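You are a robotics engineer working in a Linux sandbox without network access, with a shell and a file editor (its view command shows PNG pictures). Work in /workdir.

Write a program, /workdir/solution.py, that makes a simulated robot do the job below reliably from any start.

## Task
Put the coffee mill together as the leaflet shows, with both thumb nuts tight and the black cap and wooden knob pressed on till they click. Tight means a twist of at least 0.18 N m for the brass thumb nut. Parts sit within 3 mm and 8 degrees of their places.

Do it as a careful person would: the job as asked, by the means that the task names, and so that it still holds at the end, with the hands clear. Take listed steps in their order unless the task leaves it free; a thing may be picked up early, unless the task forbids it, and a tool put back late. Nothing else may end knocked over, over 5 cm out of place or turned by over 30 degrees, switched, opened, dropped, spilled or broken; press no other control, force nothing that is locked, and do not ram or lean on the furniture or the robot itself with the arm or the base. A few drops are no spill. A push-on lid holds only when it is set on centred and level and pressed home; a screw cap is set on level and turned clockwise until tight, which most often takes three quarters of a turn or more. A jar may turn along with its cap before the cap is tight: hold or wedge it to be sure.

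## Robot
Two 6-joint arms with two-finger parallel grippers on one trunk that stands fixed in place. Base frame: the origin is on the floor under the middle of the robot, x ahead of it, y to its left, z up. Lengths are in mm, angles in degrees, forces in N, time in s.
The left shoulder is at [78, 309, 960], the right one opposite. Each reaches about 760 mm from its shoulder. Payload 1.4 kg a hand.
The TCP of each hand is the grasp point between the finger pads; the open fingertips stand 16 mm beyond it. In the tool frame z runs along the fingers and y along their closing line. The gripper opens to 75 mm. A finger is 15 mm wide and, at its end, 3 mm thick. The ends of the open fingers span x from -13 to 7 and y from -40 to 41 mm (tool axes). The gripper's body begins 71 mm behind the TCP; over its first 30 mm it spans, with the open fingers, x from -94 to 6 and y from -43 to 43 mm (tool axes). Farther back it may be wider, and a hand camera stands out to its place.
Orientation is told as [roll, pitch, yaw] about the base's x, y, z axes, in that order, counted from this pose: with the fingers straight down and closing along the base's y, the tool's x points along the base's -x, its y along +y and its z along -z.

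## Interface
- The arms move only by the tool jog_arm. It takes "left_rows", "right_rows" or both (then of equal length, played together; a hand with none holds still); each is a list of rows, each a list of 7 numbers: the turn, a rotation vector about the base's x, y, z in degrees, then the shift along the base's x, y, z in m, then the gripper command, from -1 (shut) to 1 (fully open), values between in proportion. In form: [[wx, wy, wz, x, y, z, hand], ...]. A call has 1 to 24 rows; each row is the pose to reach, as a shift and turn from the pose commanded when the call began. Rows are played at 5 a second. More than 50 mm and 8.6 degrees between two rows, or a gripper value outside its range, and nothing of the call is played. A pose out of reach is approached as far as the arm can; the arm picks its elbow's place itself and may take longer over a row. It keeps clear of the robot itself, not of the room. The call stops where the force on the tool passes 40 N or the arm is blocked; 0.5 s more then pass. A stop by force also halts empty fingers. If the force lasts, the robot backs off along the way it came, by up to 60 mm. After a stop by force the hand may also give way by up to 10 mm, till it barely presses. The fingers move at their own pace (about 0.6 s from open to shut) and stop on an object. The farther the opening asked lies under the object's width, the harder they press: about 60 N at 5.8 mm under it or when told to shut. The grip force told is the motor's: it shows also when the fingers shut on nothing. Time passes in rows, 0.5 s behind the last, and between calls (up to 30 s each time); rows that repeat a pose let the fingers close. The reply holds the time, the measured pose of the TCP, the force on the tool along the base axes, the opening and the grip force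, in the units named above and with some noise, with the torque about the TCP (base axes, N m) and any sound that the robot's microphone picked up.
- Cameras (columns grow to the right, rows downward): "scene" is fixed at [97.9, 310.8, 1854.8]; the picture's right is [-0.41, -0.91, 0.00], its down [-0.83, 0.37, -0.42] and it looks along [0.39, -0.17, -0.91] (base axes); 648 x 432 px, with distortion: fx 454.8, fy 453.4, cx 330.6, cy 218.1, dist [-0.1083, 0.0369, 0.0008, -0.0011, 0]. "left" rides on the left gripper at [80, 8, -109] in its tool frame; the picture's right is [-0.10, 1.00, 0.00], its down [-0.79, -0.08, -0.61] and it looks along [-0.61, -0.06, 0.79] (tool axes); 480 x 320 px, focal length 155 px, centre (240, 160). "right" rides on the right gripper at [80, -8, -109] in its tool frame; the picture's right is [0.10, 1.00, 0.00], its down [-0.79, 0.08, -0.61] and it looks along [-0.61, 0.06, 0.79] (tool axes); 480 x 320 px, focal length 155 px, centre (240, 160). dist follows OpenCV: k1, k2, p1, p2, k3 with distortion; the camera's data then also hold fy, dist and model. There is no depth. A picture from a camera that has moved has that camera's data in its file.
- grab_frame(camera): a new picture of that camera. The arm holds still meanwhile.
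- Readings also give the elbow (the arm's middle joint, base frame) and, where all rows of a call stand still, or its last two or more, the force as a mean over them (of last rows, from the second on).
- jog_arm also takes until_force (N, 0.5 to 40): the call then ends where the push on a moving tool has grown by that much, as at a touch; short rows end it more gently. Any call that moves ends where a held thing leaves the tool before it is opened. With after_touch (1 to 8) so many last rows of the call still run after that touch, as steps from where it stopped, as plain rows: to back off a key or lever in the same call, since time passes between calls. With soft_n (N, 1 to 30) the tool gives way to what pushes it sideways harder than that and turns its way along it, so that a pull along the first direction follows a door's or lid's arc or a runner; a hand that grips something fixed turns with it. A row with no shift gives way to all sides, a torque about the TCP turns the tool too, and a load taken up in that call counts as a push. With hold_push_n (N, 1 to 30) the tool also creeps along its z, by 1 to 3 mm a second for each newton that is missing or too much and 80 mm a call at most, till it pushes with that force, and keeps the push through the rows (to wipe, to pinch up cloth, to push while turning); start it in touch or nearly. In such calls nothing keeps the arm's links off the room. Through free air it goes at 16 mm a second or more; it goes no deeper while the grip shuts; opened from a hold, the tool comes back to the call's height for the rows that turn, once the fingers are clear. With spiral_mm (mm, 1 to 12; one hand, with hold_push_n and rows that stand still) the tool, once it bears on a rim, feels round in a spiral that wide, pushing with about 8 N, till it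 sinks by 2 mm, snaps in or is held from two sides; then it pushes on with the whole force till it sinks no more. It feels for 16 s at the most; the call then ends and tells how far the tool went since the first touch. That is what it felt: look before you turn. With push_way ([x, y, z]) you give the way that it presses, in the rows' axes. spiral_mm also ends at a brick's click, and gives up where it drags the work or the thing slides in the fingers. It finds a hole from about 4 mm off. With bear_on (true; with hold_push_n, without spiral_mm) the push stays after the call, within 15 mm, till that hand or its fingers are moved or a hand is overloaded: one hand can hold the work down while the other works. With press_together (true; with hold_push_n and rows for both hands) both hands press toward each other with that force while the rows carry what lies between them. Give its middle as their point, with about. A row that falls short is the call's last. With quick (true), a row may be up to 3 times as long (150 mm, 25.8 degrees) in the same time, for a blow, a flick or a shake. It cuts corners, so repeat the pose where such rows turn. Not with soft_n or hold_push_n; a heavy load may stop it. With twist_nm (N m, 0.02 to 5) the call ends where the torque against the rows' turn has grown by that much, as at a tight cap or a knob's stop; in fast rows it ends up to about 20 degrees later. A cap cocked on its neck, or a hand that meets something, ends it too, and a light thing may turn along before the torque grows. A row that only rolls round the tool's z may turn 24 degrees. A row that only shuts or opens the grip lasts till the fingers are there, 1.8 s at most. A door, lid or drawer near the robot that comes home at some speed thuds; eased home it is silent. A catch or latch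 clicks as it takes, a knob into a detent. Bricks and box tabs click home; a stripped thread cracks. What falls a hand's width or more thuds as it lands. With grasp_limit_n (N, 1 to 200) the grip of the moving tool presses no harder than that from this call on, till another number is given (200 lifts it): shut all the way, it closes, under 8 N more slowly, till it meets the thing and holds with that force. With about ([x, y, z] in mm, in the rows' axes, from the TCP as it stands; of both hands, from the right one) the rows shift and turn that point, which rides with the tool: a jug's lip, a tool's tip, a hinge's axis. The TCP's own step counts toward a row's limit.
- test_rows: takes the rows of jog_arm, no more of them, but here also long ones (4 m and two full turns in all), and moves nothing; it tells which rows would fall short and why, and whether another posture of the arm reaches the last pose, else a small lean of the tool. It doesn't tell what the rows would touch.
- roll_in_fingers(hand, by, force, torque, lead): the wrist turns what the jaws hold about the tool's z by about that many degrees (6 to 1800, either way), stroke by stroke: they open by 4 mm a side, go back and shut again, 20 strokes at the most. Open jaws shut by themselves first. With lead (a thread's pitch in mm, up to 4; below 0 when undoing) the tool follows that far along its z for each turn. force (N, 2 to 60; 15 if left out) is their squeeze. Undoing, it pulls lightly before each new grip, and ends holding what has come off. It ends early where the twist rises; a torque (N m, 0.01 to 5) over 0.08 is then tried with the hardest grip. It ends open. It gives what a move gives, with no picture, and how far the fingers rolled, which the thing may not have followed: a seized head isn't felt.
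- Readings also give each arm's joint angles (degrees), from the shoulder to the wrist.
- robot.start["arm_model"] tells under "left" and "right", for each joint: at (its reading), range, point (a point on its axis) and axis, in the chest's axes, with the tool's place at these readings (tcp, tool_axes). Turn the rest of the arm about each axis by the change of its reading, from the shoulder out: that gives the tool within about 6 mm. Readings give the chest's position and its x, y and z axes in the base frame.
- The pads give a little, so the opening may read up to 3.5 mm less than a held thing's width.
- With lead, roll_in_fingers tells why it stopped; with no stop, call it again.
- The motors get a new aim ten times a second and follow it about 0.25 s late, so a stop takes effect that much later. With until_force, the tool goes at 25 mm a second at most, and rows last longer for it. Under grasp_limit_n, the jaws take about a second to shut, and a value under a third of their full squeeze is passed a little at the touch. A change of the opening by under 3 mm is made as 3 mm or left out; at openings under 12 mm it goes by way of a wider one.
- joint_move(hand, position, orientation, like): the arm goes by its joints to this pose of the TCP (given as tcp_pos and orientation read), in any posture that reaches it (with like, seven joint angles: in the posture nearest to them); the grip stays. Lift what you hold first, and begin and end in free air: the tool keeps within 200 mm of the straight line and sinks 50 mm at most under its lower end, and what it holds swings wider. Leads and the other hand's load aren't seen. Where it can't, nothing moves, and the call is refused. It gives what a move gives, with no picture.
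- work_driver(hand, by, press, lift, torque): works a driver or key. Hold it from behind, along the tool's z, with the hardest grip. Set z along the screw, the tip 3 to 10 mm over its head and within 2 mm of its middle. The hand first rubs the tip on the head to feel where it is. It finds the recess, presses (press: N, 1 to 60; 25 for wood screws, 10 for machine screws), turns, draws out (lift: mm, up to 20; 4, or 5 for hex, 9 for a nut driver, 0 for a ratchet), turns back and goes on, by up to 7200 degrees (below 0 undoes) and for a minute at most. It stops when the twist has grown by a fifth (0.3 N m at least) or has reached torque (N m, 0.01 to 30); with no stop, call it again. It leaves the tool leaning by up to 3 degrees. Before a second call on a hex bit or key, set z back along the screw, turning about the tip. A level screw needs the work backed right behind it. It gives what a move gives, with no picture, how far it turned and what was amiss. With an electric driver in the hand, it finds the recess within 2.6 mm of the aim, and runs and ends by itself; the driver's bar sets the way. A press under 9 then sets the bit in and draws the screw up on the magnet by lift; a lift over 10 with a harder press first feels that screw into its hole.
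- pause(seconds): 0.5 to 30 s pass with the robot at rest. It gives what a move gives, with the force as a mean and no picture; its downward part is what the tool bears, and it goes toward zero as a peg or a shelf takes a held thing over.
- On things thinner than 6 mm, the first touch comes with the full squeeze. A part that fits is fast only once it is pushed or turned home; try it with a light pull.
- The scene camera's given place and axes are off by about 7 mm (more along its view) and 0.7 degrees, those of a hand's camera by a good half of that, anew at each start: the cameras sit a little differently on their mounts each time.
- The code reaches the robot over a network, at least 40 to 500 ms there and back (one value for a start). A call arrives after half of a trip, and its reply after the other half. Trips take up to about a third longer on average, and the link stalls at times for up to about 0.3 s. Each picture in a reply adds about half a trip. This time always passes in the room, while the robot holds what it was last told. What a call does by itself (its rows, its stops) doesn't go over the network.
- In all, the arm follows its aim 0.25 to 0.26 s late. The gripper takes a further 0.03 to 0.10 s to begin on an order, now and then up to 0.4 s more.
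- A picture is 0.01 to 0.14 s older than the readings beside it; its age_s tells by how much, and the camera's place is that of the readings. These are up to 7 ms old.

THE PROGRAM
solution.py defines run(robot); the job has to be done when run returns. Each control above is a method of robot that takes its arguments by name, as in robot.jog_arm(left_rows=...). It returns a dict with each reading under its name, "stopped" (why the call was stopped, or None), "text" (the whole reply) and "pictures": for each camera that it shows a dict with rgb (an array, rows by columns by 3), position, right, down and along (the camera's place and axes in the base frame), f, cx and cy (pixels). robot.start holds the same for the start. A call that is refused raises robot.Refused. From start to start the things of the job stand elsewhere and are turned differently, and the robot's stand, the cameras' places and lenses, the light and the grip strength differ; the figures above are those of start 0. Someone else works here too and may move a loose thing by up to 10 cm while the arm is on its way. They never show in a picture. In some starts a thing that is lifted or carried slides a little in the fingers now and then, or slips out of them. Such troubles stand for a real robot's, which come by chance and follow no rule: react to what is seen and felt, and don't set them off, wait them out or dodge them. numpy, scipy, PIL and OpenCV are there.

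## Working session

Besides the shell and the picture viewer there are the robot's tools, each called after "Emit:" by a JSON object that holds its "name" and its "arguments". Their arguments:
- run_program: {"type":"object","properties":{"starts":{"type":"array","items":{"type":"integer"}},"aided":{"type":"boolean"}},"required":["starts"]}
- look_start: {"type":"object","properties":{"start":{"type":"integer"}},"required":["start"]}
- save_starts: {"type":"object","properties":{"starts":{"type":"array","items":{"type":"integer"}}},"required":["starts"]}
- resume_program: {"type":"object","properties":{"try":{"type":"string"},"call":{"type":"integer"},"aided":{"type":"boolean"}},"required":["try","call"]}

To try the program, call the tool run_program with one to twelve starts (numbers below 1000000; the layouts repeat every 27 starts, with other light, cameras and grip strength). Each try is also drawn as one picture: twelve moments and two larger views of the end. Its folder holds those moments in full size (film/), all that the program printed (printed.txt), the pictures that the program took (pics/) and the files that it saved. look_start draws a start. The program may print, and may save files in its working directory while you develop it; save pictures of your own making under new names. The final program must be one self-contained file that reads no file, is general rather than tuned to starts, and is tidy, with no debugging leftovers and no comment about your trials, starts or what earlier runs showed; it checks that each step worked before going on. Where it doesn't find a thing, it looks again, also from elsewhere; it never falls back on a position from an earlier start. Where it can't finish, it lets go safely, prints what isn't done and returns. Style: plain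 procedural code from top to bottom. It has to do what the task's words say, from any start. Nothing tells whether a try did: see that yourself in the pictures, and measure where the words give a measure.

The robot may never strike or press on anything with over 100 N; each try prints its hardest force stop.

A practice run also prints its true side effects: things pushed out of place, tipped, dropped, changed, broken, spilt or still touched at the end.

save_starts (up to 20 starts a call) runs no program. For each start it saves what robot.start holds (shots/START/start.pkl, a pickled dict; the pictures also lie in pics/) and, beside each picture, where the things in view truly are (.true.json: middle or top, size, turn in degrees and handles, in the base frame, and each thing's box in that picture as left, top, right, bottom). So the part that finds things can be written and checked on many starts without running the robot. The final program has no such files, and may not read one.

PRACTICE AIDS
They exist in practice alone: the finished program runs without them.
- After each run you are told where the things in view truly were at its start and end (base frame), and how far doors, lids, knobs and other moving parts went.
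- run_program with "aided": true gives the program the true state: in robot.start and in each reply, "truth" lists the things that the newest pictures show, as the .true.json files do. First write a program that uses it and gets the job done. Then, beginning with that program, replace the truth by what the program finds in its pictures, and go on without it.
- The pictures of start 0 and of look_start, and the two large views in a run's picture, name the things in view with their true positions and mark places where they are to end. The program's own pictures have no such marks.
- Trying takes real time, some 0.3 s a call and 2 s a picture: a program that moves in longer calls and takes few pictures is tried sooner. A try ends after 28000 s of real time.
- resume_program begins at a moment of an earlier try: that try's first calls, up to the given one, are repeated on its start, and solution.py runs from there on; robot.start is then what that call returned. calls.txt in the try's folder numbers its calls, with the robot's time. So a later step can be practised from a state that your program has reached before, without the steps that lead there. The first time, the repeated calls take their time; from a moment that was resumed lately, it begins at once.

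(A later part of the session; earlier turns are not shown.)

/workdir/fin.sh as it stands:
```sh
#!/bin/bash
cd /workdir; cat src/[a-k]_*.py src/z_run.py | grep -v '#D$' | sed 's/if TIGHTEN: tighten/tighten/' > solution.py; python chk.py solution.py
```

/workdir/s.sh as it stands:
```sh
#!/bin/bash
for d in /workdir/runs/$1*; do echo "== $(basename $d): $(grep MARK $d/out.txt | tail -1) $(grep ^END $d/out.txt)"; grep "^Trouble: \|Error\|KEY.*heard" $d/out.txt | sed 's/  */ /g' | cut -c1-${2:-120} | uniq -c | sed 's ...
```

Emit:
{"name": "run_program", "arguments": {"starts": [116,124,125,126,143,144,148,132], "aided": true}}

```text
start 116: the program ran to its end; ended at 2865 s after 2015 calls; force stops 0; side effects: none; picture: runs/051_start116/film.png
truly, at the start (base frame, mm): grounds drawer middle [618.0, -213.0, 761.0], turned 97.0 degrees; ring burr middle [527.0, 169.0, 749.0], turned -17.0 degrees; burr spindle middle [543.0, 248.0, 806.0], turned 87.0 degrees; bean hopper middle [486.0, -338.0, 763.0], turned -178.0 degrees; brass bush middle [500.0, 469.0, 749.0], turned 60.0 degrees; hopper lid middle [420.0, 219.0, 752.0], turned 44.0 degrees; grind dial middle [452.0, 392.0, 749.0], turned -1.0 degrees; mill crank middle [560.0, -465.0, 755.0], turned -3.0 degrees; brass thumb nut middle [493.0, -141.0, 749.0], turned -137.0 degrees; brass thumb nut middle [475.0, -197.0, 749.0], turned -128.0 degrees; black spindle cap middle [527.0, 390.0, 750.0], turned -180.0 degrees; wooden crank knob middle [430.0, -96.0, 754.0], turned -35.0 degrees; leaflet middle [694.0, 367.0, 888.0], turned -97.0 degrees
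truly, at the end (base frame, mm): grounds drawer middle [589.0, 18.0, 771.0], turned -95.0 degrees; bean hopper middle [604.0, 17.0, 841.0], turned -95.0 degrees; hopper lid middle [603.0, 16.0, 870.0], turned 26.0 degrees; grind dial middle [604.0, 16.0, 891.0], turned -34.0 degrees; mill crank middle [599.0, -31.0, 913.0], turned -96.0 degrees; brass thumb nut middle [612.0, 90.0, 832.0], turned -140.0 degrees; brass thumb nut middle [598.0, -57.0, 832.0], turned -109.0 degrees; black spindle cap middle [604.0, 15.0, 931.0], turned 146.0 degrees; wooden crank knob middle [594.0, -80.0, 924.0], turned -162.0 degrees; leaflet middle [694.0, 367.0, 888.0], turned -97.0 degrees

start 124: the program ran to its end; ended at 2403 s after 1588 calls; force stops 0; side effects: none; picture: runs/051_start124/film.png
truly, at the start (base frame, mm): grounds drawer middle [482.0, -287.0, 761.0], turned 9.0 degrees; ring burr middle [491.0, 330.0, 749.0], turned 50.0 degrees; burr spindle middle [557.0, 559.0, 806.0], turned 134.0 degrees; bean hopper middle [459.0, -112.0, 763.0], turned -135.0 degrees; brass bush middle [486.0, 490.0, 749.0], turned 61.0 degrees; hopper lid middle [382.0, 407.0, 752.0], turned 54.0 degrees; grind dial middle [441.0, 251.0, 749.0], turned -46.0 degrees; mill crank middle [388.0, 117.0, 755.0], turned 34.0 degrees; brass thumb nut middle [353.0, -302.0, 749.0], turned 7.0 degrees; brass thumb nut middle [356.0, -374.0, 749.0], turned 107.0 degrees; black spindle cap middle [484.0, 554.0, 750.0], turned -31.0 degrees; wooden crank knob middle [285.0, 71.0, 754.0], turned -60.0 degrees; leaflet middle [652.0, 439.0, 888.0], turned -96.0 degrees
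truly, at the end (base frame, mm): grounds drawer middle [508.0, 106.0, 771.0], turned -95.0 degrees; bean hopper middle [524.0, 104.0, 841.0], turned -96.0 degrees; hopper lid middle [524.0, 104.0, 870.0], turned 12.0 degrees; grind dial middle [524.0, 104.0, 891.0], turned -88.0 degrees; mill crank middle [519.0, 57.0, 913.0], turned -96.0 degrees; brass thumb nut middle [532.0, 179.0, 832.0], turned 20.0 degrees; brass thumb nut middle [517.0, 31.0, 832.0], turned 167.0 degrees; black spindle cap middle [524.0, 104.0, 931.0], turned -99.0 degrees; wooden crank knob middle [514.0, 8.0, 923.0], turned -143.0 degrees; leaflet middle [652.0, 439.0, 888.0], turned -96.0 degrees

start 125: the program ran to its end; ended at 2681 s after 1621 calls; force stops 0; side effects: none; picture: runs/051_start125/film.png
truly, at the start (base frame, mm): grounds drawer middle [599.0, -108.0, 761.0], turned -3.0 degrees; ring burr middle [345.0, 161.0, 749.0], turned -171.0 degrees; burr spindle middle [489.0, 572.0, 806.0], turned -66.0 degrees; bean hopper middle [498.0, -88.0, 763.0], turned -85.0 degrees; brass bush middle [494.0, 332.0, 749.0], turned 154.0 degrees; hopper lid middle [370.0, 324.0, 752.0], turned 43.0 degrees; grind dial middle [445.0, 68.0, 749.0], turned 83.0 degrees; mill crank middle [368.0, -229.0, 755.0], turned -95.0 degrees; brass thumb nut middle [381.0, 21.0, 749.0], turned -2.0 degrees; brass thumb nut middle [421.0, -260.0, 749.0], turned -39.0 degrees; black spindle cap middle [409.0, 540.0, 750.0], turned 149.0 degrees; wooden crank knob middle [551.0, -256.0, 754.0], turned -137.0 degrees
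truly, at the end (base frame, mm): grounds drawer middle [513.0, 145.0, 771.0], turned -92.0 degrees; bean hopper middle [528.0, 145.0, 841.0], turned -92.0 degrees; hopper lid middle [528.0, 144.0, 870.0], turned 9.0 degrees; grind dial middle [528.0, 145.0, 891.0], turned 93.0 degrees; mill crank middle [526.0, 98.0, 913.0], turned -92.0 degrees; brass thumb nut middle [532.0, 219.0, 832.0], turned -27.0 degrees; brass thumb nut middle [527.0, 71.0, 832.0], turned -12.0 degrees; black spindle cap middle [528.0, 145.0, 930.0], turned 96.0 degrees; wooden crank knob middle [525.0, 48.0, 924.0], turned -133.0 degrees; leaflet middle [607.0, 491.0, 888.0], turned -89.0 degrees

start 126: the program ran to its end; ended at 2716 s after 1846 calls; force stops 0; side effects: none; picture: runs/051_start126/film.png
truly, at the start (base frame, mm): grounds drawer middle [506.0, -40.0, 761.0], turned -83.0 degrees; ring burr middle [371.0, 396.0, 749.0], turned 57.0 degrees; burr spindle middle [362.0, 177.0, 806.0], turned -78.0 degrees; bean hopper middle [642.0, -27.0, 763.0], turned -99.0 degrees; brass bush middle [354.0, 493.0, 749.0], turned -35.0 degrees; hopper lid middle [481.0, 363.0, 752.0], turned -95.0 degrees; grind dial middle [499.0, 574.0, 749.0], turned 127.0 degrees; mill crank middle [408.0, -62.0, 755.0], turned -99.0 degrees; brass thumb nut middle [374.0, 76.0, 749.0], turned 177.0 degrees; brass thumb nut middle [511.0, -150.0, 749.0], turned 123.0 degrees; black spindle cap middle [433.0, 144.0, 750.0], turned -167.0 degrees; wooden crank knob middle [409.0, -254.0, 754.0], turned 156.0 degrees; leaflet middle [628.0, 527.0, 888.0], turned -87.0 degrees
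truly, at the end (base frame, mm): grounds drawer middle [538.0, 176.0, 771.0], turned -87.0 degrees; bean hopper middle [555.0, 177.0, 841.0], turned -87.0 degrees; hopper lid middle [555.0, 178.0, 870.0], turned -117.0 degrees; grind dial middle [554.0, 177.0, 891.0], turned 86.0 degrees; mill crank middle [555.0, 130.0, 914.0], turned -89.0 degrees; brass thumb nut middle [551.0, 252.0, 832.0], turned 157.0 degrees; brass thumb nut middle [558.0, 104.0, 832.0], turned 138.0 degrees; black spindle cap middle [554.0, 177.0, 930.0], turned -151.0 degrees; wooden crank knob middle [556.0, 81.0, 925.0], turned -140.0 degrees; leaflet middle [628.0, 527.0, 888.0], turned -87.0 degrees

start 143: the program ran to its end; ended at 2675 s after 2019 calls; force stops 0; side effects: none; picture: runs/051_start143/film.png
truly, at the start (base frame, mm): grounds drawer middle [618.0, -213.0, 761.0], turned 97.0 degrees; ring burr middle [527.0, 169.0, 749.0], turned -17.0 degrees; burr spindle middle [543.0, 248.0, 806.0], turned 87.0 degrees; bean hopper middle [486.0, -338.0, 763.0], turned -178.0 degrees; brass bush middle [500.0, 469.0, 749.0], turned 60.0 degrees; hopper lid middle [420.0, 219.0, 752.0], turned 44.0 degrees; grind dial middle [452.0, 392.0, 749.0], turned -1.0 degrees; mill crank middle [560.0, -465.0, 755.0], turned -3.0 degrees; brass thumb nut middle [493.0, -141.0, 749.0], turned -137.0 degrees; brass thumb nut middle [475.0, -197.0, 749.0], turned -128.0 degrees; black spindle cap middle [527.0, 390.0, 750.0], turned -180.0 degrees; wooden crank knob middle [430.0, -96.0, 754.0], turned -35.0 degrees; leaflet middle [694.0, 367.0, 888.0], turned -97.0 degrees
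truly, at the end (base frame, mm): grounds drawer middle [588.0, 18.0, 771.0], turned -94.0 degrees; bean hopper middle [604.0, 16.0, 841.0], turned -95.0 degrees; hopper lid middle [604.0, 17.0, 870.0], turned 20.0 degrees; grind dial middle [604.0, 16.0, 891.0], turned -39.0 degrees; mill crank middle [599.0, -32.0, 913.0], turned -97.0 degrees; brass thumb nut middle [612.0, 90.0, 832.0], turned -147.0 degrees; brass thumb nut middle [598.0, -57.0, 832.0], turned -110.0 degrees; black spindle cap middle [604.0, 15.0, 931.0], turned 141.0 degrees; wooden crank knob middle [593.0, -81.0, 922.0], turned -152.0 degrees; leaflet middle [694.0, 367.0, 888.0], turned -97.0 degrees

start 144: the program ran to its end; ended at 2802 s after 1597 calls; force stops 0; side effects: none; picture: runs/051_start144/film.png
truly, at the start (base frame, mm): grounds drawer middle [422.0, -403.0, 761.0], turned -163.0 degrees; ring burr middle [406.0, 117.0, 749.0], turned -140.0 degrees; burr spindle middle [667.0, 86.0, 806.0], turned -170.0 degrees; bean hopper middle [541.0, -229.0, 763.0], turned -96.0 degrees; brass bush middle [342.0, 342.0, 749.0], turned -71.0 degrees; hopper lid middle [446.0, 316.0, 752.0], turned -92.0 degrees; grind dial middle [479.0, 440.0, 749.0], turned 79.0 degrees; mill crank middle [411.0, -36.0, 755.0], turned -152.0 degrees; brass thumb nut middle [656.0, 28.0, 749.0], turned 35.0 degrees; brass thumb nut middle [422.0, -113.0, 749.0], turned -160.0 degrees; black spindle cap middle [388.0, 486.0, 750.0], turned 42.0 degrees; wooden crank knob middle [663.0, -421.0, 754.0], turned -12.0 degrees; leaflet middle [629.0, 384.0, 888.0], turned -87.0 degrees
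truly, at the end (base frame, mm): grounds drawer middle [537.0, 35.0, 771.0], turned -89.0 degrees; bean hopper middle [554.0, 36.0, 841.0], turned -87.0 degrees; hopper lid middle [553.0, 36.0, 870.0], turned -119.0 degrees; grind dial middle [553.0, 36.0, 891.0], turned 32.0 degrees; mill crank middle [555.0, -11.0, 913.0], turned -89.0 degrees; brass thumb nut middle [550.0, 109.0, 832.0], turned -29.0 degrees; brass thumb nut middle [557.0, -38.0, 832.0], turned -149.0 degrees; black spindle cap middle [553.0, 36.0, 930.0], turned -12.0 degrees; wooden crank knob middle [556.0, -61.0, 923.0], turned -86.0 degrees; leaflet middle [629.0, 384.0, 888.0], turned -87.0 degrees; red tape gun middle [260.0, 792.0, 769.0], turned 13.0 degrees

start 148: the program ran to its end; ended at 3568 s after 1779 calls; force stops 0; side effects: none; picture: runs/051_start148/film.png
truly, at the start (base frame, mm): grounds drawer middle [474.0, -340.0, 761.0], turned 93.0 degrees; ring burr middle [617.0, 51.0, 749.0], turned -39.0 degrees; burr spindle middle [456.0, 306.0, 806.0], turned -135.0 degrees; bean hopper middle [493.0, -132.0, 763.0], turned -18.0 degrees; brass bush middle [610.0, 141.0, 749.0], turned 177.0 degrees; hopper lid middle [392.0, 486.0, 752.0], turned 104.0 degrees; grind dial middle [302.0, 400.0, 749.0], turned 64.0 degrees; mill crank middle [340.0, 89.0, 755.0], turned -71.0 degrees; brass thumb nut middle [582.0, -306.0, 749.0], turned -102.0 degrees; brass thumb nut middle [563.0, -249.0, 749.0], turned 83.0 degrees; black spindle cap middle [305.0, 496.0, 750.0], turned 63.0 degrees; wooden crank knob middle [320.0, -72.0, 754.0], turned 168.0 degrees; leaflet middle [554.0, 464.0, 888.0], turned -84.0 degrees
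truly, at the end (base frame, mm): grounds drawer middle [484.0, 109.0, 771.0], turned -84.0 degrees; bean hopper middle [499.0, 112.0, 841.0], turned -84.0 degrees; hopper lid middle [499.0, 111.0, 870.0], turned 48.0 degrees; grind dial middle [499.0, 111.0, 891.0], turned -29.0 degrees; mill crank middle [505.0, 64.0, 913.0], turned -84.0 degrees; brass thumb nut middle [508.0, 38.0, 832.0], turned -64.0 degrees; brass thumb nut middle [492.0, 185.0, 832.0], turned 100.0 degrees; black spindle cap middle [499.0, 111.0, 930.0], turned -2.0 degrees; wooden crank knob middle [510.0, 15.0, 923.0], turned -145.0 degrees; leaflet middle [554.0, 464.0, 888.0], turned -84.0 degrees

start 132: the program ran to its end; ended at 3124 s after 1630 calls; force stops 0; side effects: none; picture: runs/051_start132/film.png
truly, at the start (base frame, mm): grounds drawer middle [614.0, -154.0, 761.0], turned 110.0 degrees; ring burr middle [365.0, 195.0, 749.0], turned -48.0 degrees; burr spindle middle [616.0, 227.0, 806.0], turned 122.0 degrees; bean hopper middle [476.0, -53.0, 763.0], turned -167.0 degrees; brass bush middle [497.0, 371.0, 749.0], turned 20.0 degrees; hopper lid middle [386.0, 686.0, 752.0], turned 60.0 degrees; grind dial middle [342.0, 389.0, 749.0], turned -8.0 degrees; mill crank middle [659.0, -33.0, 755.0], turned -100.0 degrees; brass thumb nut middle [596.0, -249.0, 749.0], turned -88.0 degrees; brass thumb nut middle [398.0, -218.0, 749.0], turned -16.0 degrees; black spindle cap middle [410.0, 411.0, 750.0], turned 52.0 degrees; wooden crank knob middle [414.0, 61.0, 754.0], turned 49.0 degrees
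truly, at the end (base frame, mm): grounds drawer middle [520.0, 210.0, 771.0], turned -83.0 degrees; bean hopper middle [535.0, 212.0, 841.0], turned 96.0 degrees; hopper lid middle [534.0, 213.0, 870.0], turned -3.0 degrees; grind dial middle [535.0, 212.0, 891.0], turned -26.0 degrees; mill crank middle [540.0, 165.0, 913.0], turned -84.0 degrees; brass thumb nut middle [544.0, 139.0, 832.0], turned -56.0 degrees; brass thumb nut middle [527.0, 286.0, 832.0], turned -5.0 degrees; black spindle cap middle [535.0, 212.0, 930.0], turned 25.0 degrees; wooden crank knob middle [546.0, 116.0, 923.0], turned 166.0 degrees; leaflet middle [587.0, 568.0, 888.0], turned -84.0 degrees
```

```bash
cd /workdir; ./s.sh 051 | grep -v snap; grep -h "  tight" runs/051*/out.txt | sed 's/  */ /g' | cut -c1-120; ./fin.sh; sed -n '/---- shapes/,/---- keeping clear/p' solution.py | head -5; cat src/b_shapes.py
```

```text
== 051_start116: MARK knob 2014 END 2958 127
 1 Trouble: the knob sticks
== 051_start124: MARK knob 1586 END 2338 113
 1 Trouble: the left arm was stopped: stopped in row 5 (left hand): the held thing left the tool; the commanded pose is now
 1 Trouble: the left arm was stopped: stopped in row 6 (left hand): the held thing left the tool; the commanded pose is now
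== 051_start125: MARK knob 1619 END 2622 99
== 051_start126: MARK knob 1844 END 2630 92
 1 Trouble: the bush is not home yet
== 051_start132: MARK knob 1628 END 2891 94
 1 Trouble: the right arm was stopped: stopped in row 4 (right hand): the held thing left the tool; the commanded pose is n
== 051_start143: MARK knob 2018 END 2673 100
 1 Trouble: the right arm was stopped: out of reach
== 051_start144: MARK knob 1596 END 2657 134
== 051_start148: MARK knob 1777 END 3340 146
 tight 68 1026 -0.5883182843943057 [0.11 0.08 0.04 0.13 0.22 0.36] 0.07
 tight 30 1355 -0.2505614903578362 [0.07 0.06 0.14 0.25 0.35 0.39] 0.08
 tight 36 802 -0.4859932423022151 [0.05 0.09 0.22 0.12 0.29 0.41] 0.08
 tight 26 1110 -0.35839621653765336 [0.33 0.29 0.22 0.15 0.29 0.38] 0.09
 tight 46 807 -0.11375082578196422 [0.06 0.16 0.2 0.23 0.27 0.41] 0.08
 tight 27 1118 -0.7444088958572416 [0.07 0.1 0.12 0.21 0.33 0.37] 0.09
 tight 38 762 -0.5967180450828663 [0.07 0.12 0.03 0.16 0.32 0.4 ] 0.08
 tight 46 1207 -0.5419958600837314 [0.09 0.16 0.26 0.27 0.22 0.38] 0.07
 tight 38 758 -0.36658487947249796 [0.32 0.29 0.21 0.16 0.42 0.51] 0.09
 tight 23 1155 -0.3407850154675316 [0.12 0.08 0.19 0.34 0.34 0.46] 0.09
 tight 71 1006 -0.7441630783137195 [0.1 0.07 0.16 0.32 0.34 0.46] 0.08
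 tight 35 1408 -0.5713977584077308 [0.22 0.15 0.13 0.22 0.32 0.4 ] 0.07
 tight 36 841 0.05377830877735809 [0.05 0.08 0.07 0.15 0.23 0.38] 0.08
 tight 27 1144 -0.32792555253268396 [0. 0.06 0.1 0.18 0.29 0.36] 0.08
 tight 43 1004 -0.485613052743017 [0.35 0.32 0.27 0.23 0.22 0.46] 0.08
 tight 26 1286 -0.5363531106800489 [0.3 0.19 0.1 0.17 0.35 0.43] 0.1
undefined set() unused set() lines 2242
# ---------------------------------------------------------------- shapes of the things

def line(a, b, step=2.0):
    """Edge samples: rows of a point and the piece of edge that it stands for."""
    a, b = np.asarray(a, float), np.asarray(b, float)
# ---------------------------------------------------------------- shapes of the things

def line(a, b, step=2.0):
    """Edge samples: rows of a point and the piece of edge that it stands for."""
    a, b = np.asarray(a, float), np.asarray(b, float)
    n = max(1, round(np.linalg.norm(b - a) / step))
    return np.c_[a + np.outer((np.arange(n) + 0.5) / n, b - a), np.tile((b - a) / n, (n, 1))]


def polygon(corners, step=2.0):
    return np.vstack([line(a, b, step) for a, b in zip(corners, [*corners[1:], corners[0]])])


def circle(radius, centre, R=np.eye(3), step=2.0):
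    n = int(2 * np.pi * radius / step) + 6
    spokes = R @ about(2, np.arange(n) * 360 / n)
    return np.c_[centre + radius * spokes[:, :, 0], spokes[:, :, 1] * 2 * np.pi * radius / n]


def shape(turned=(), boxes=(), marks=(), step=2.0):
    """A thing made of turned profiles (x, y, [(radius, z), ...]), boxes and lines on its faces."""
    edges, cones = list(marks), []
    for x, y, profile in turned:
        profile = np.array(profile, float)
        way = unit(np.diff(profile, axis=0))
        sharp = np.r_[True, (way[1:] * way[:-1]).sum(1) < 0.8, True]
        cones += [[x, y, *a, *b] for a, b in zip(profile, profile[1:])]
        edges += [circle(r, [x, y, z], step=step) for r, z in profile[sharp] if r > 0]
    for x0, x1, y0, y1, z0, z1 in boxes:
        corners = [(x0, y0), (x1, y0), (x1, y1), (x0, y1)]
        edges += [polygon([(*c, z) for c in corners], step) for z in (z0, z1)]
        edges += [line((*c, z0), (*c, z1), step) for c in corners]
    edges, cones = np.vstack(edges), np.reshape(cones, (-1, 6))
    middle = (edges[:, :3].min(0) + edges[:, :3].max(0)) / 2
    return Record(edges=edges, cones=cones, walls=cones[cones[:, 5] > cones[:, 3] + 1.5],
                  boxes=np.reshape(boxes, (-1, 3, 2)).astype(float), middle=middle,
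                  radius=np.linalg.norm(edges[:, :3] - middle, axis=1).max())


BODY_TOP, STUD_Y, STUD_TOP, CRANK_ARM = 77.0, 74.0, 102.5, 95.0
SHAPES = {
    "body": shape(
        [(0, y, [(3.2, BODY_TOP), (3.2, STUD_TOP), (0, STUD_TOP)]) for y in (STUD_Y, -STUD_Y)],
        [(-55.8, 55.8, -114.9, 114.9, 0, 8.2), (-48.8, 48.8, -93.8, 93.8, 53.5, BODY_TOP),
         (-44.6, 44.6, 29.3, 89.7, 8.2, 53.5), (-44.6, 44.6, -89.7, -29.3, 8.2, 53.5)],
        [circle(25.6, [0, 0, BODY_TOP]), polygon(grid((-48.8, 48.8), (-93.8, 93.8), [59])[[0, 1, 3, 2]], 3),
         polygon([(-45, -37, 21.6), (-45, -83.3, 21.6), (-45, -83.3, 42.1), (-45, -37, 42.1)], 3)]
        + [circle(5.2, [x, y, 9.7]) for x, y in product((-42.9, 42.9), (-103.8, 103.8))], step=3),
    "table": shape([], [(-250, 150, -600, 600, -0.5, 0)], step=12),
    "leaflet": shape([], [(0, 1, -210, 210, 0, 307)], step=6),
    "drawer": shape(
        [], [(-39.5, 39.5, -27.4, 27.4, 0, 39.7), (-46.6, -40, -27.7, 27.7, 0, 41.5)],
        [polygon([(x, y, 39.7) for x, y in ((-36.2, -24.2), (36.2, -24.2), (36.2, 24.2), (-36.2, 24.2))])]
        + [circle(8.5, [x, 0, 22], about(1, 90)) for x in (-57.7, -64.7)]),
    "pull": shape([(0, 0, [(3.2, 0), (3.2, 11.1), (8.5, 11.1), (8.5, 18.1), (0, 18.1)])]),
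    "ring": shape([(0, 0, [(24.9, 0), (24.9, 17.3), (20.8, 17.3), (18.4, 9)])]),
    "spindle": shape([(0, 0, [(0, 0), (16.5, 0), (8.4, 21), (5.7, 21), (5.7, 79.5), (4.2, 79.5),
                              (4.2, 118), (3.4, 118), (3.4, 130.7), (0, 130.7)])]),
    "hopper": shape(
        [(0, 0, [(22.4, 4), (39.9, 35.5), (39.9, 45.5), (36.7, 45.5), (36.7, 36), (19, 4)]),
         (0, 0, [(13.5, 26), (13.5, 36.7), (9.3, 36.7)])],
        [(-87.9, 87.9, -27.8, 27.8, 0, 4)],
        [circle(3.8, [x, 0, 4]) for x in (STUD_Y, -STUD_Y)]
        + [line([14 * s, y, 36.7], [34 * s, y, 36.7]) for s, y in product((1, -1), (3.9, -3.9))]),
    "nut": shape([(0, 0, [(0, 0), (8.8, 0), (8.8, 5.7), (14.7, 5.7), (14.7, 17.6), (0, 17.6)])],
                 marks=[circle(3, [0, 0, z]) for z in (0, 17.6)]),
    "bush": shape([(0, 0, [(0, 0), (8.9, 0), (8.9, 12), (13.2, 12), (13.2, 17.7), (0, 17.7)])],
                  marks=[circle(6.3, [0, 0, z]) for z in (0, 17.7)]),
    "lid": shape([(0, 0, [(0, 0), (35, 0), (35, 5), (39.8, 5), (39.8, 8), (14.8, 8.4), (14.8, 22.5), (0, 22.5)])],
                 marks=[circle(7.1, [0, 0, 22.5])]),
    "dial": shape([(0, 0, [(0, 0), (23.7, 0), (23.7, 8.1), (11.9, 8.1), (11.9, 17.5), (0, 17.5)])],
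                  marks=[circle(4.5, [0, 0, 17.5])]),
    "crank": shape([(0, 0, [(0, 0), (12.8, 0), (12.8, 16.7), (0, 16.7)]),
                    (CRANK_ARM, 0, [(3.9, 5), (3.9, 28.8), (0, 29.3)])],
                   [(10, 103.5, -7.8, 7.8, 0, 5)], [circle(4.6, [0, 0, 16.7])]),
    "cap": shape([(0, 0, [(0, 0), (12.8, 0), (12.8, 15), (10.8, 19), (0, 19)])]),
    "knob": shape([(0, 0, [(0, 0), (13.9, 0.4), (13.9, 35.4), (11.6, 39.1), (0, 39.1)])],
                  marks=[circle(4.2, [0, 0, 0])]),
}
PULL = pose(about(1, -90), [-46.6, 0, 22])  # The brass pull on the drawer's front.
SYMMETRY = {"drawer": 360, "crank": 360, "hopper": 180}  # The other parts are round.

# The angles about its x axis at which a part can rest on the table: first the usual one, then those after a fall.
LEANS = {"drawer": (0, 90, -90, 180), "ring": (0, 90, 180), "spindle": (0, 95.7), "hopper": (0, 71.2, 180),
         "nut": (0, 44, 90, 180), "bush": (0, 70.3, 180), "lid": (0, 180), "dial": (0, 90, 180),
         "crank": (0, 90, -90), "cap": (0, 90, 180), "knob": (90, 0, 180)}


def thing(name, kind, T, state="loose"):
    """state is one of fixed, loose, lost, held, placed and fitted."""
    return Record(name=name, kind=kind, shape=SHAPES[kind], T=T, state=state, score=0.0, entered=False)


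def middle_of(item):
    return apply(item.T, item.shape.middle)


def points_of(item):
    return apply(item.T, item.shape.edges[:, :3])


def loose_parts():
    return [item for item in world.things.values() if item.state == "loose"]


def grounded(kind, T, floor=TABLE):
    """Poses raised or lowered till the part just touches the floor."""
    return raised(T, floor - apply(T, SHAPES[kind].edges[:, :3])[..., 2].min(-1))


def resting_poses(kind, leans):
    """All the distinct poses about the origin in which a part rests at one of the leans."""
    poses = []
    for angle in leans:
        T = pose(about(0, angle))
        period = 360 if angle % 180 else SYMMETRY.get(kind, 1)
        poses += list(pose(about(2, np.arange(0, period, 7.5))) @ shift(apply(T, SHAPES[kind].middle) * [0, -1, 0]) @ T)
    return grounded(kind, np.array(poses), 0)


def upset(kind, T):
    return np.abs(lean(T) - LEANS[kind][0]) > 12


def outline(form, eye):
    """Edge samples of a shape together with its silhouette as seen from eye."""
    edges = [form.edges]
    for x, y, r0, z0, r1, z1 in form.walls:
        cosine = (r0 + (r1 - r0) * (eye[2] - z0) / (z1 - z0)) / (np.hypot(eye[0] - x, eye[1] - y) + 1e-9)
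        if abs(cosine) < 1:
            for a in np.arctan2(eye[1] - y, eye[0] - x) + np.array([1, -1]) * np.arccos(cosine):
                edges.append(line(*[[x + r * np.cos(a), y + r * np.sin(a), z] for r, z in ((r0, z0), (r1, z1))]))
    return np.vstack(edges)


def hidden_by(item, points, eye):
    """Which points have the item between themselves and the eye."""
    to_item, form = inverse(item.T), item.shape
    P = apply(to_item, points)
    D = apply(to_item, eye) - P
    far = np.linalg.norm(D, axis=1, keepdims=True)
    D = D / far + 1e-9
    near = np.linalg.norm(np.cross(form.middle - P, D), axis=1) < form.radius + 1
    if not near.any():
        return near
    P, D, far = P[near], D[near], far[near]
    hit = np.zeros(len(P), bool)
    for box in form.boxes:
        t = (box - P[:, :, None]) / D[:, :, None]
        enter, leave = t.min(2).max(1), t.max(2).min(1)
        hit |= (leave > enter + 0.2) & (leave > 1) & (enter < far[:, 0])
    x, y, r0, z0, r1, z1 = form.cones.T
    height = np.where(z1 == z0, 1e-3, z1 - z0)
    px, py, pz, slope = P[:, :1] - x, P[:, 1:2] - y, P[:, 2:] - z0, (r1 - r0) / height
    r, dr = r0 + slope * pz, slope * D[:, 2:]
    a, b = D[:, :1] ** 2 + D[:, 1:2] ** 2 - dr ** 2, px * D[:, :1] + py * D[:, 1:2] - r * dr
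    root = b * b - a * (px ** 2 + py ** 2 - r ** 2)
    for sign in (1, -1):
        t = (sign * np.sqrt(np.abs(root)) - b) / a
        along = (pz + t * D[:, 2:]) / height
        hit |= ((root > 0) & (t > 1) & (t < far) & (along >= 0) & (along <= 1)).any(1)
    near[near] = hit
    return near


def distance_to(item, points):
    """Distance of points (..., 3) from an item, whose hollows count as filled."""
    to_item, form = inverse(item.T), item.shape
    local = points @ to_item[:3, :3].T + to_item[:3, 3]
    distance = np.linalg.norm(local - form.middle, axis=-1) - form.radius
    near = distance < 70
    P = local[near]
    beyond = [np.maximum(box[:, 0] - P, P - box[:, 1]) for box in form.boxes]
    beyond += [np.c_[np.hypot(P[:, 0] - x, P[:, 1] - y) - np.interp(P[:, 2], (z0, z1), (r0, r1)),
                     np.maximum(z0 - P[:, 2], P[:, 2] - z1)] for x, y, r0, z0, r1, z1 in form.walls]
    distance[near] = np.min([np.linalg.norm(np.maximum(b, 0), axis=1) + np.minimum(b.max(1), 0) for b in beyond], 0)
    return distance


# ---------------------------------------------------------------- the leaflet

def step(seat, mouths=(), release=0, guide=None, guided=0):
    return Record(seat=seat, mouths=mouths, release=release, guide=guide, guided=guided)


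# In the leaflet's order: the seat (x, y, z, yaw) on the body; the heights above it at which the part meets a mouth
# or a shoulder, each with the play there; the height at which the fingers let go; the loose pin that it goes onto;
# and the height down to which it has to follow that pin.
STEPS = {
    "drawer": step((-4.5, 0, 10, 0)),
    "ring": step((0, 0, 60, 0), [(17.5, 0.35)], 11),
    "spindle": step((0, 0, 60, 0), [(14.5, 0.4)]),
    "hopper": step((0, 0, 78, 90), [(114, 3), (25.5, 0.4)]),
    "left nut": step((0, STUD_Y, 83, 0), [(20, 0.35)], 6),
    "right nut": step((0, -STUD_Y, 83, 0), [(20, 0.35)], 6),
    "bush": step((0, 0, 104.5, 0), [(87.5, 0.8), (73.5, 0.6), (35.5, 0.5), (11, 0.4)], 8.5, "spindle", 31.5),
    "lid": step((0, 0, 118.5, 0), [(73.5, 1), (21, 0.7)], 0, "spindle", 17),
    "dial": step((0, 0, 141.6, 0), [(50.5, 0.5), (37, 0.4)], 0, "spindle", 33),
    "crank": step((0, 0, 159.7, -90), [(32.5, 0.5), (19, 0.4)], 0, "spindle", 15),
    "cap": step((0, 0, 178.7, 0), [(13.5, 0.4)], 0, "spindle", 9),
    "knob": step((0, -CRANK_ARM, 164.7, 0), [(24.5, 0.4)], 4, "crank"),
}


def on_body(x, y, z, yaw=0):
    return world.things["body"].T @ pose(about(2, yaw), [x, y, z])


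def seat_of(name):
    return on_body(*STEPS[name].seat)


def stations(name):
    """The poses through which a held part is brought to its seat, the last first."""
    if name == "drawer":
        return np.array([on_body(x, 0, z) for x, z in ((-49, 11), (-75, 11), (-100, 11), (-100, 45))])
    return raised(seat_of(name), np.linspace(STEPS[name].release, STEPS[name].mouths[0][0] + 22, 4))
```

```bash
cd /workdir && sed -n '1,/^def survey/p' src/f_find.py
```

```text
# ---------------------------------------------------------------- finding the parts

RED, BRASS, BEECH, GREY, PLAIN, UNSEEN = range(6)
COLOURS = {"lid": RED, "hopper": GREY, "drawer": BEECH, "crank": GREY, "dial": BRASS, "ring": GREY,
           "knob": BEECH, "spindle": GREY, "cap": GREY, "left nut": BRASS, "right nut": BRASS, "bush": BRASS}
LAYERS, CELL = (3, 9, 15, 24, 34), 4.0


def colour_labels(view):
    """The colour of each pixel; grey counts only in front of the table, as wall and leaflet are grey too."""
    _, red, yellow = np.moveaxis(view.tone - world.arm[view.hand].table_tone, -1, 0)
    red = red - 0.6 * yellow
    grey = (yellow < -0.045) & (np.abs(red) < 0.06)
    over_table = np.zeros(grey.shape, np.uint8)
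    for value, item in ((1, world.table), (0, world.things["leaflet"])):
        points = points_of(item)
        points = points[(points - view.T[:3, 3]) @ view.T[:3, 2] > 10]
        if len(points):
            cv2.fillConvexPoly(over_table, cv2.convexHull(project(view, points).astype(np.int32)), value)
    unseen = (view.mask > 0) | grey & (cv2.erode(over_table, np.ones((9, 9))) == 0)
    return np.select([unseen, grey, red > 0.3, (yellow > 0.14) & (red < 0.03), (red > 0.028) & (red < 0.15)],
                     [UNSEEN, GREY, RED, BRASS, BEECH], PLAIN)


def colour_shares(views, points):
    """For each point and colour, the share of the views that show that colour there."""
    votes = np.zeros((len(points), UNSEEN + 1))
    for view in views:
        eye, labels = view.T[:3, 3], colour_labels(view)
        column, row = np.clip(project(view, points).round(), 0, np.array(labels.shape[::-1]) - 1).astype(int).T
        seen = np.flatnonzero(labels[row, column] != UNSEEN)
        seen = seen[~hidden_by(world.things["body"], points[seen], eye)]
        votes[seen, labels[row[seen], column[seen]]] += (250 / np.linalg.norm(points[seen] - eye, axis=1)) ** 3
    return votes / (votes.sum(1, keepdims=True) + 0.05)


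def on_table(turn_spread, shift_spread):
    return firmness(np.array([0.01, 0.01, turn_spread]), np.array([shift_spread, shift_spread, 0.3]))


def colour_cover(item, shares):
    """For each cell of the table, how well a colour fills the item there and stays out of its surroundings."""
    reach = int((item.shape.radius + np.linalg.norm(item.shape.middle[:2])) / CELL) + 3
    around = grid(LAYERS, *[CELL * np.arange(-reach, reach + 1)] * 2)[:, [1, 2, 0]]
    gap = distance_to(item, around).reshape(len(LAYERS), 2 * reach + 1, -1)
    shell = (gap.min(0) > 4) & (gap.min(0) < 12) & (gap < 12)
    pattern = np.float32((gap < 0) / (gap < 0).sum() - shell / shell.sum())
    return sum(cv2.filter2D(s, -1, p, borderType=cv2.BORDER_CONSTANT) for s, p in zip(shares, pattern)).ravel()


def edge_cover(views, item, places):
    """For each cell of the table, how well the item's outline there meets the pictures' edges."""
    cover, tiles = np.zeros(len(places)), (places // 100 + 0.5) * [100, 100, 0]
    for tile in np.unique(tiles, axis=0):
        there, inside = thing(item.name, item.kind, world.table.T @ shift(tile) @ item.T), (tiles == tile).all(1)
        moves = world.table.T @ shift(places[inside]) @ item.T @ inverse(there.T)
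        cover[inside] = sweep(best_views(views, there, 4), there, moves)
    return cover


def gap_around(part):
    """Distance from a part to the nearest other thing."""
    return min(distance_to(item, points_of(part)[::4]).min() for item in world.things.values() if item.name != part.name)


def likeliest(views, name, shares, places, fallen):
    """The part where its colour and its outline agree best with the views."""
    kind, options = name.split()[-1], []
    poses = resting_poses(kind, LEANS[kind][:None if fallen else 1])
    covers = np.array([colour_cover(thing(name, kind, T), shares) for T in poses])
    if kind == "spindle":  # It mirrors its surroundings, so its colour tells little.
        covers = covers / 4 + [1.5 * edge_cover(views, thing(name, kind, T), places) for T in poses]
    span = 4 + 0.15 * SHAPES[kind].radius
    shifts = grid(*[np.arange(-span, span, 2.5)] * 2, [0])
    while len(options) < 4 and covers.max() > max([0.15] + [2 * p.evidence - 1 for p in options]):
        near = np.linalg.norm(places - places[covers.max(0).argmax()], axis=1) < 35
        guesses = []
        for T, cover in zip(poses, covers[:, near]):
            if cover.max() > 0.8 * covers.max():
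                part = thing(name, kind, world.table.T @ shift(places[near][cover.argmax()]) @ T)
                chosen = guesses[0].views if guesses else best_views(views, part, 4)
                scores = sweep(chosen, part, shift(shifts))
                part.T = shift(shifts[scores.argmax()]) @ part.T
                guesses.append(Record(part=part, views=chosen, cover=cover.max(), score=scores.max()))
        guesses = sorted(guesses, key=lambda g: -g.score)[:4]
        for g in guesses:
            fit(g.views, g.part, on_table(8, 8))
            g.part.evidence = (g.cover / 2 + g.part.score) * (g.part.seen > 25 and gap_around(g.part) > -3)
        options.append(max((g.part for g in guesses), key=lambda p: p.evidence))
        covers[:, near] = 0
    return max(options, key=lambda p: p.evidence, default=None)


def hole_evidence(views, knob):
    """Positive where the views show a dark spot at the end of the knob that is taken to be its hole."""
    evidence = 0.0
    for view in views:
        eye = apply(inverse(knob.T), view.T[:3, 3])
        seen = Record(**vars(knob))
        if unit(eye)[2] < -0.2 and fit([view], seen, firmness(1, 2)) > 0.15:
            hole, face = (apply(seen.T, circle(radius, [0, 0, 0])[:, :3]) for radius in (1.5, 8))
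            if not sample(view.mask, project(view, face)).any() and not any(
                    hidden_by(t, face, view.T[:3, 3]).any() for t in world.things.values() if t.kind != "knob"):
                dark, bright = (np.median(sample(view.tone, project(view, p))[:, 0]) for p in (hole, face))
                evidence += (bright - dark - 0.11) * (380 * eye[2] / (eye @ eye)) ** 2
    return evidence


def front_evidence(views, drawer):
    """How well the views show the drawer's outline, and brass where its pull is taken to be."""
    fit(best_views(views, drawer, 8), drawer, on_table(8, 8))
    pull = apply(drawer.T, grid((-62, -58), (-4, 0, 4), (18, 22, 26)))
    return drawer.score + colour_shares(views, pull)[:, BRASS].mean() / 2


def turned_round(part):
    flip = pose(about(1, 180), 2 * part.shape.middle) if part.kind == "knob" else pose(about(2, 180), [-7, 0, 0])
    return Record(**{**vars(part), "T": part.T @ flip})


def choose_end(views, part, margin=0.0):
    """The knob and the drawer look much alike from both ends; tell whether the part had to be turned round."""
    evidence, turned = {"knob": hole_evidence, "drawer": front_evidence}.get(part.kind), turned_round(part)
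    wrong = evidence and evidence(views, turned) > evidence(views, Record(**vars(part))) + margin
    if wrong:
        part.T = turned.T
    return wrong


def find_parts(views, fallen):
    """Add to the known things those of the missing parts that the views show."""
    xs, ys = np.arange(-250, 150, CELL), np.arange(-600, 600, CELL)
    places = grid(xs, ys, [0])
    floor = apply(world.table.T, places)
    shares = colour_shares(views, np.vstack([floor + z * UP for z in LAYERS]))
    shares = np.float32(np.split(shares, len(LAYERS)))
    shares[:, behind_leaflet(floor)] = 0
    known = list(world.things.values())
    for name in [name for name in COLOURS if name not in world.things]:
        while known:
            shares[:, distance_to(known.pop(), floor[:, None] + np.outer(LAYERS, UP)).min(1) < 6] = 0
        part = likeliest(views, name, shares[..., COLOURS[name]].reshape(-1, len(xs), len(ys)), places, fallen)
        if part and part.evidence > 0.53 and part.score > 0.25:
            choose_end(views, part)
            world.things[name] = part
            known.append(part)


def look_for_parts(views, focus):
    """Look from more and more places till all parts are found."""
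    for _ in range(4):
        if views:
            find_parts(views, fallen=focus is not world.table)
        missing = [name for name in COLOURS if name not in world.things]
        if not missing:
            return
        more_views(views, 3, focus)
    raise Trouble("not found: " + ", ".join(missing))


def tell_bush_from_nuts(views):
    """Of the three small brass parts, take the one that looks least like a nut for the bush."""
    names = "bush", "right nut", "left nut"
    pairs = [[thing(name, kind, world.things[name].T) for kind in ("bush", "nut")] for name in names]
    for part in sum(pairs, []):
        search(best_views(views, part, 6), part, on_table(8, 8), (4, 4, 0), 2)
    (bush, _), *others = sorted(pairs, key=lambda pair: pair[1].score - pair[0].score)
    for name, part in zip(names, [bush] + sorted((nut for _, nut in others), key=lambda nut: nut.T[1, 3])):
        world.things[name].T = part.T


def survey():
```

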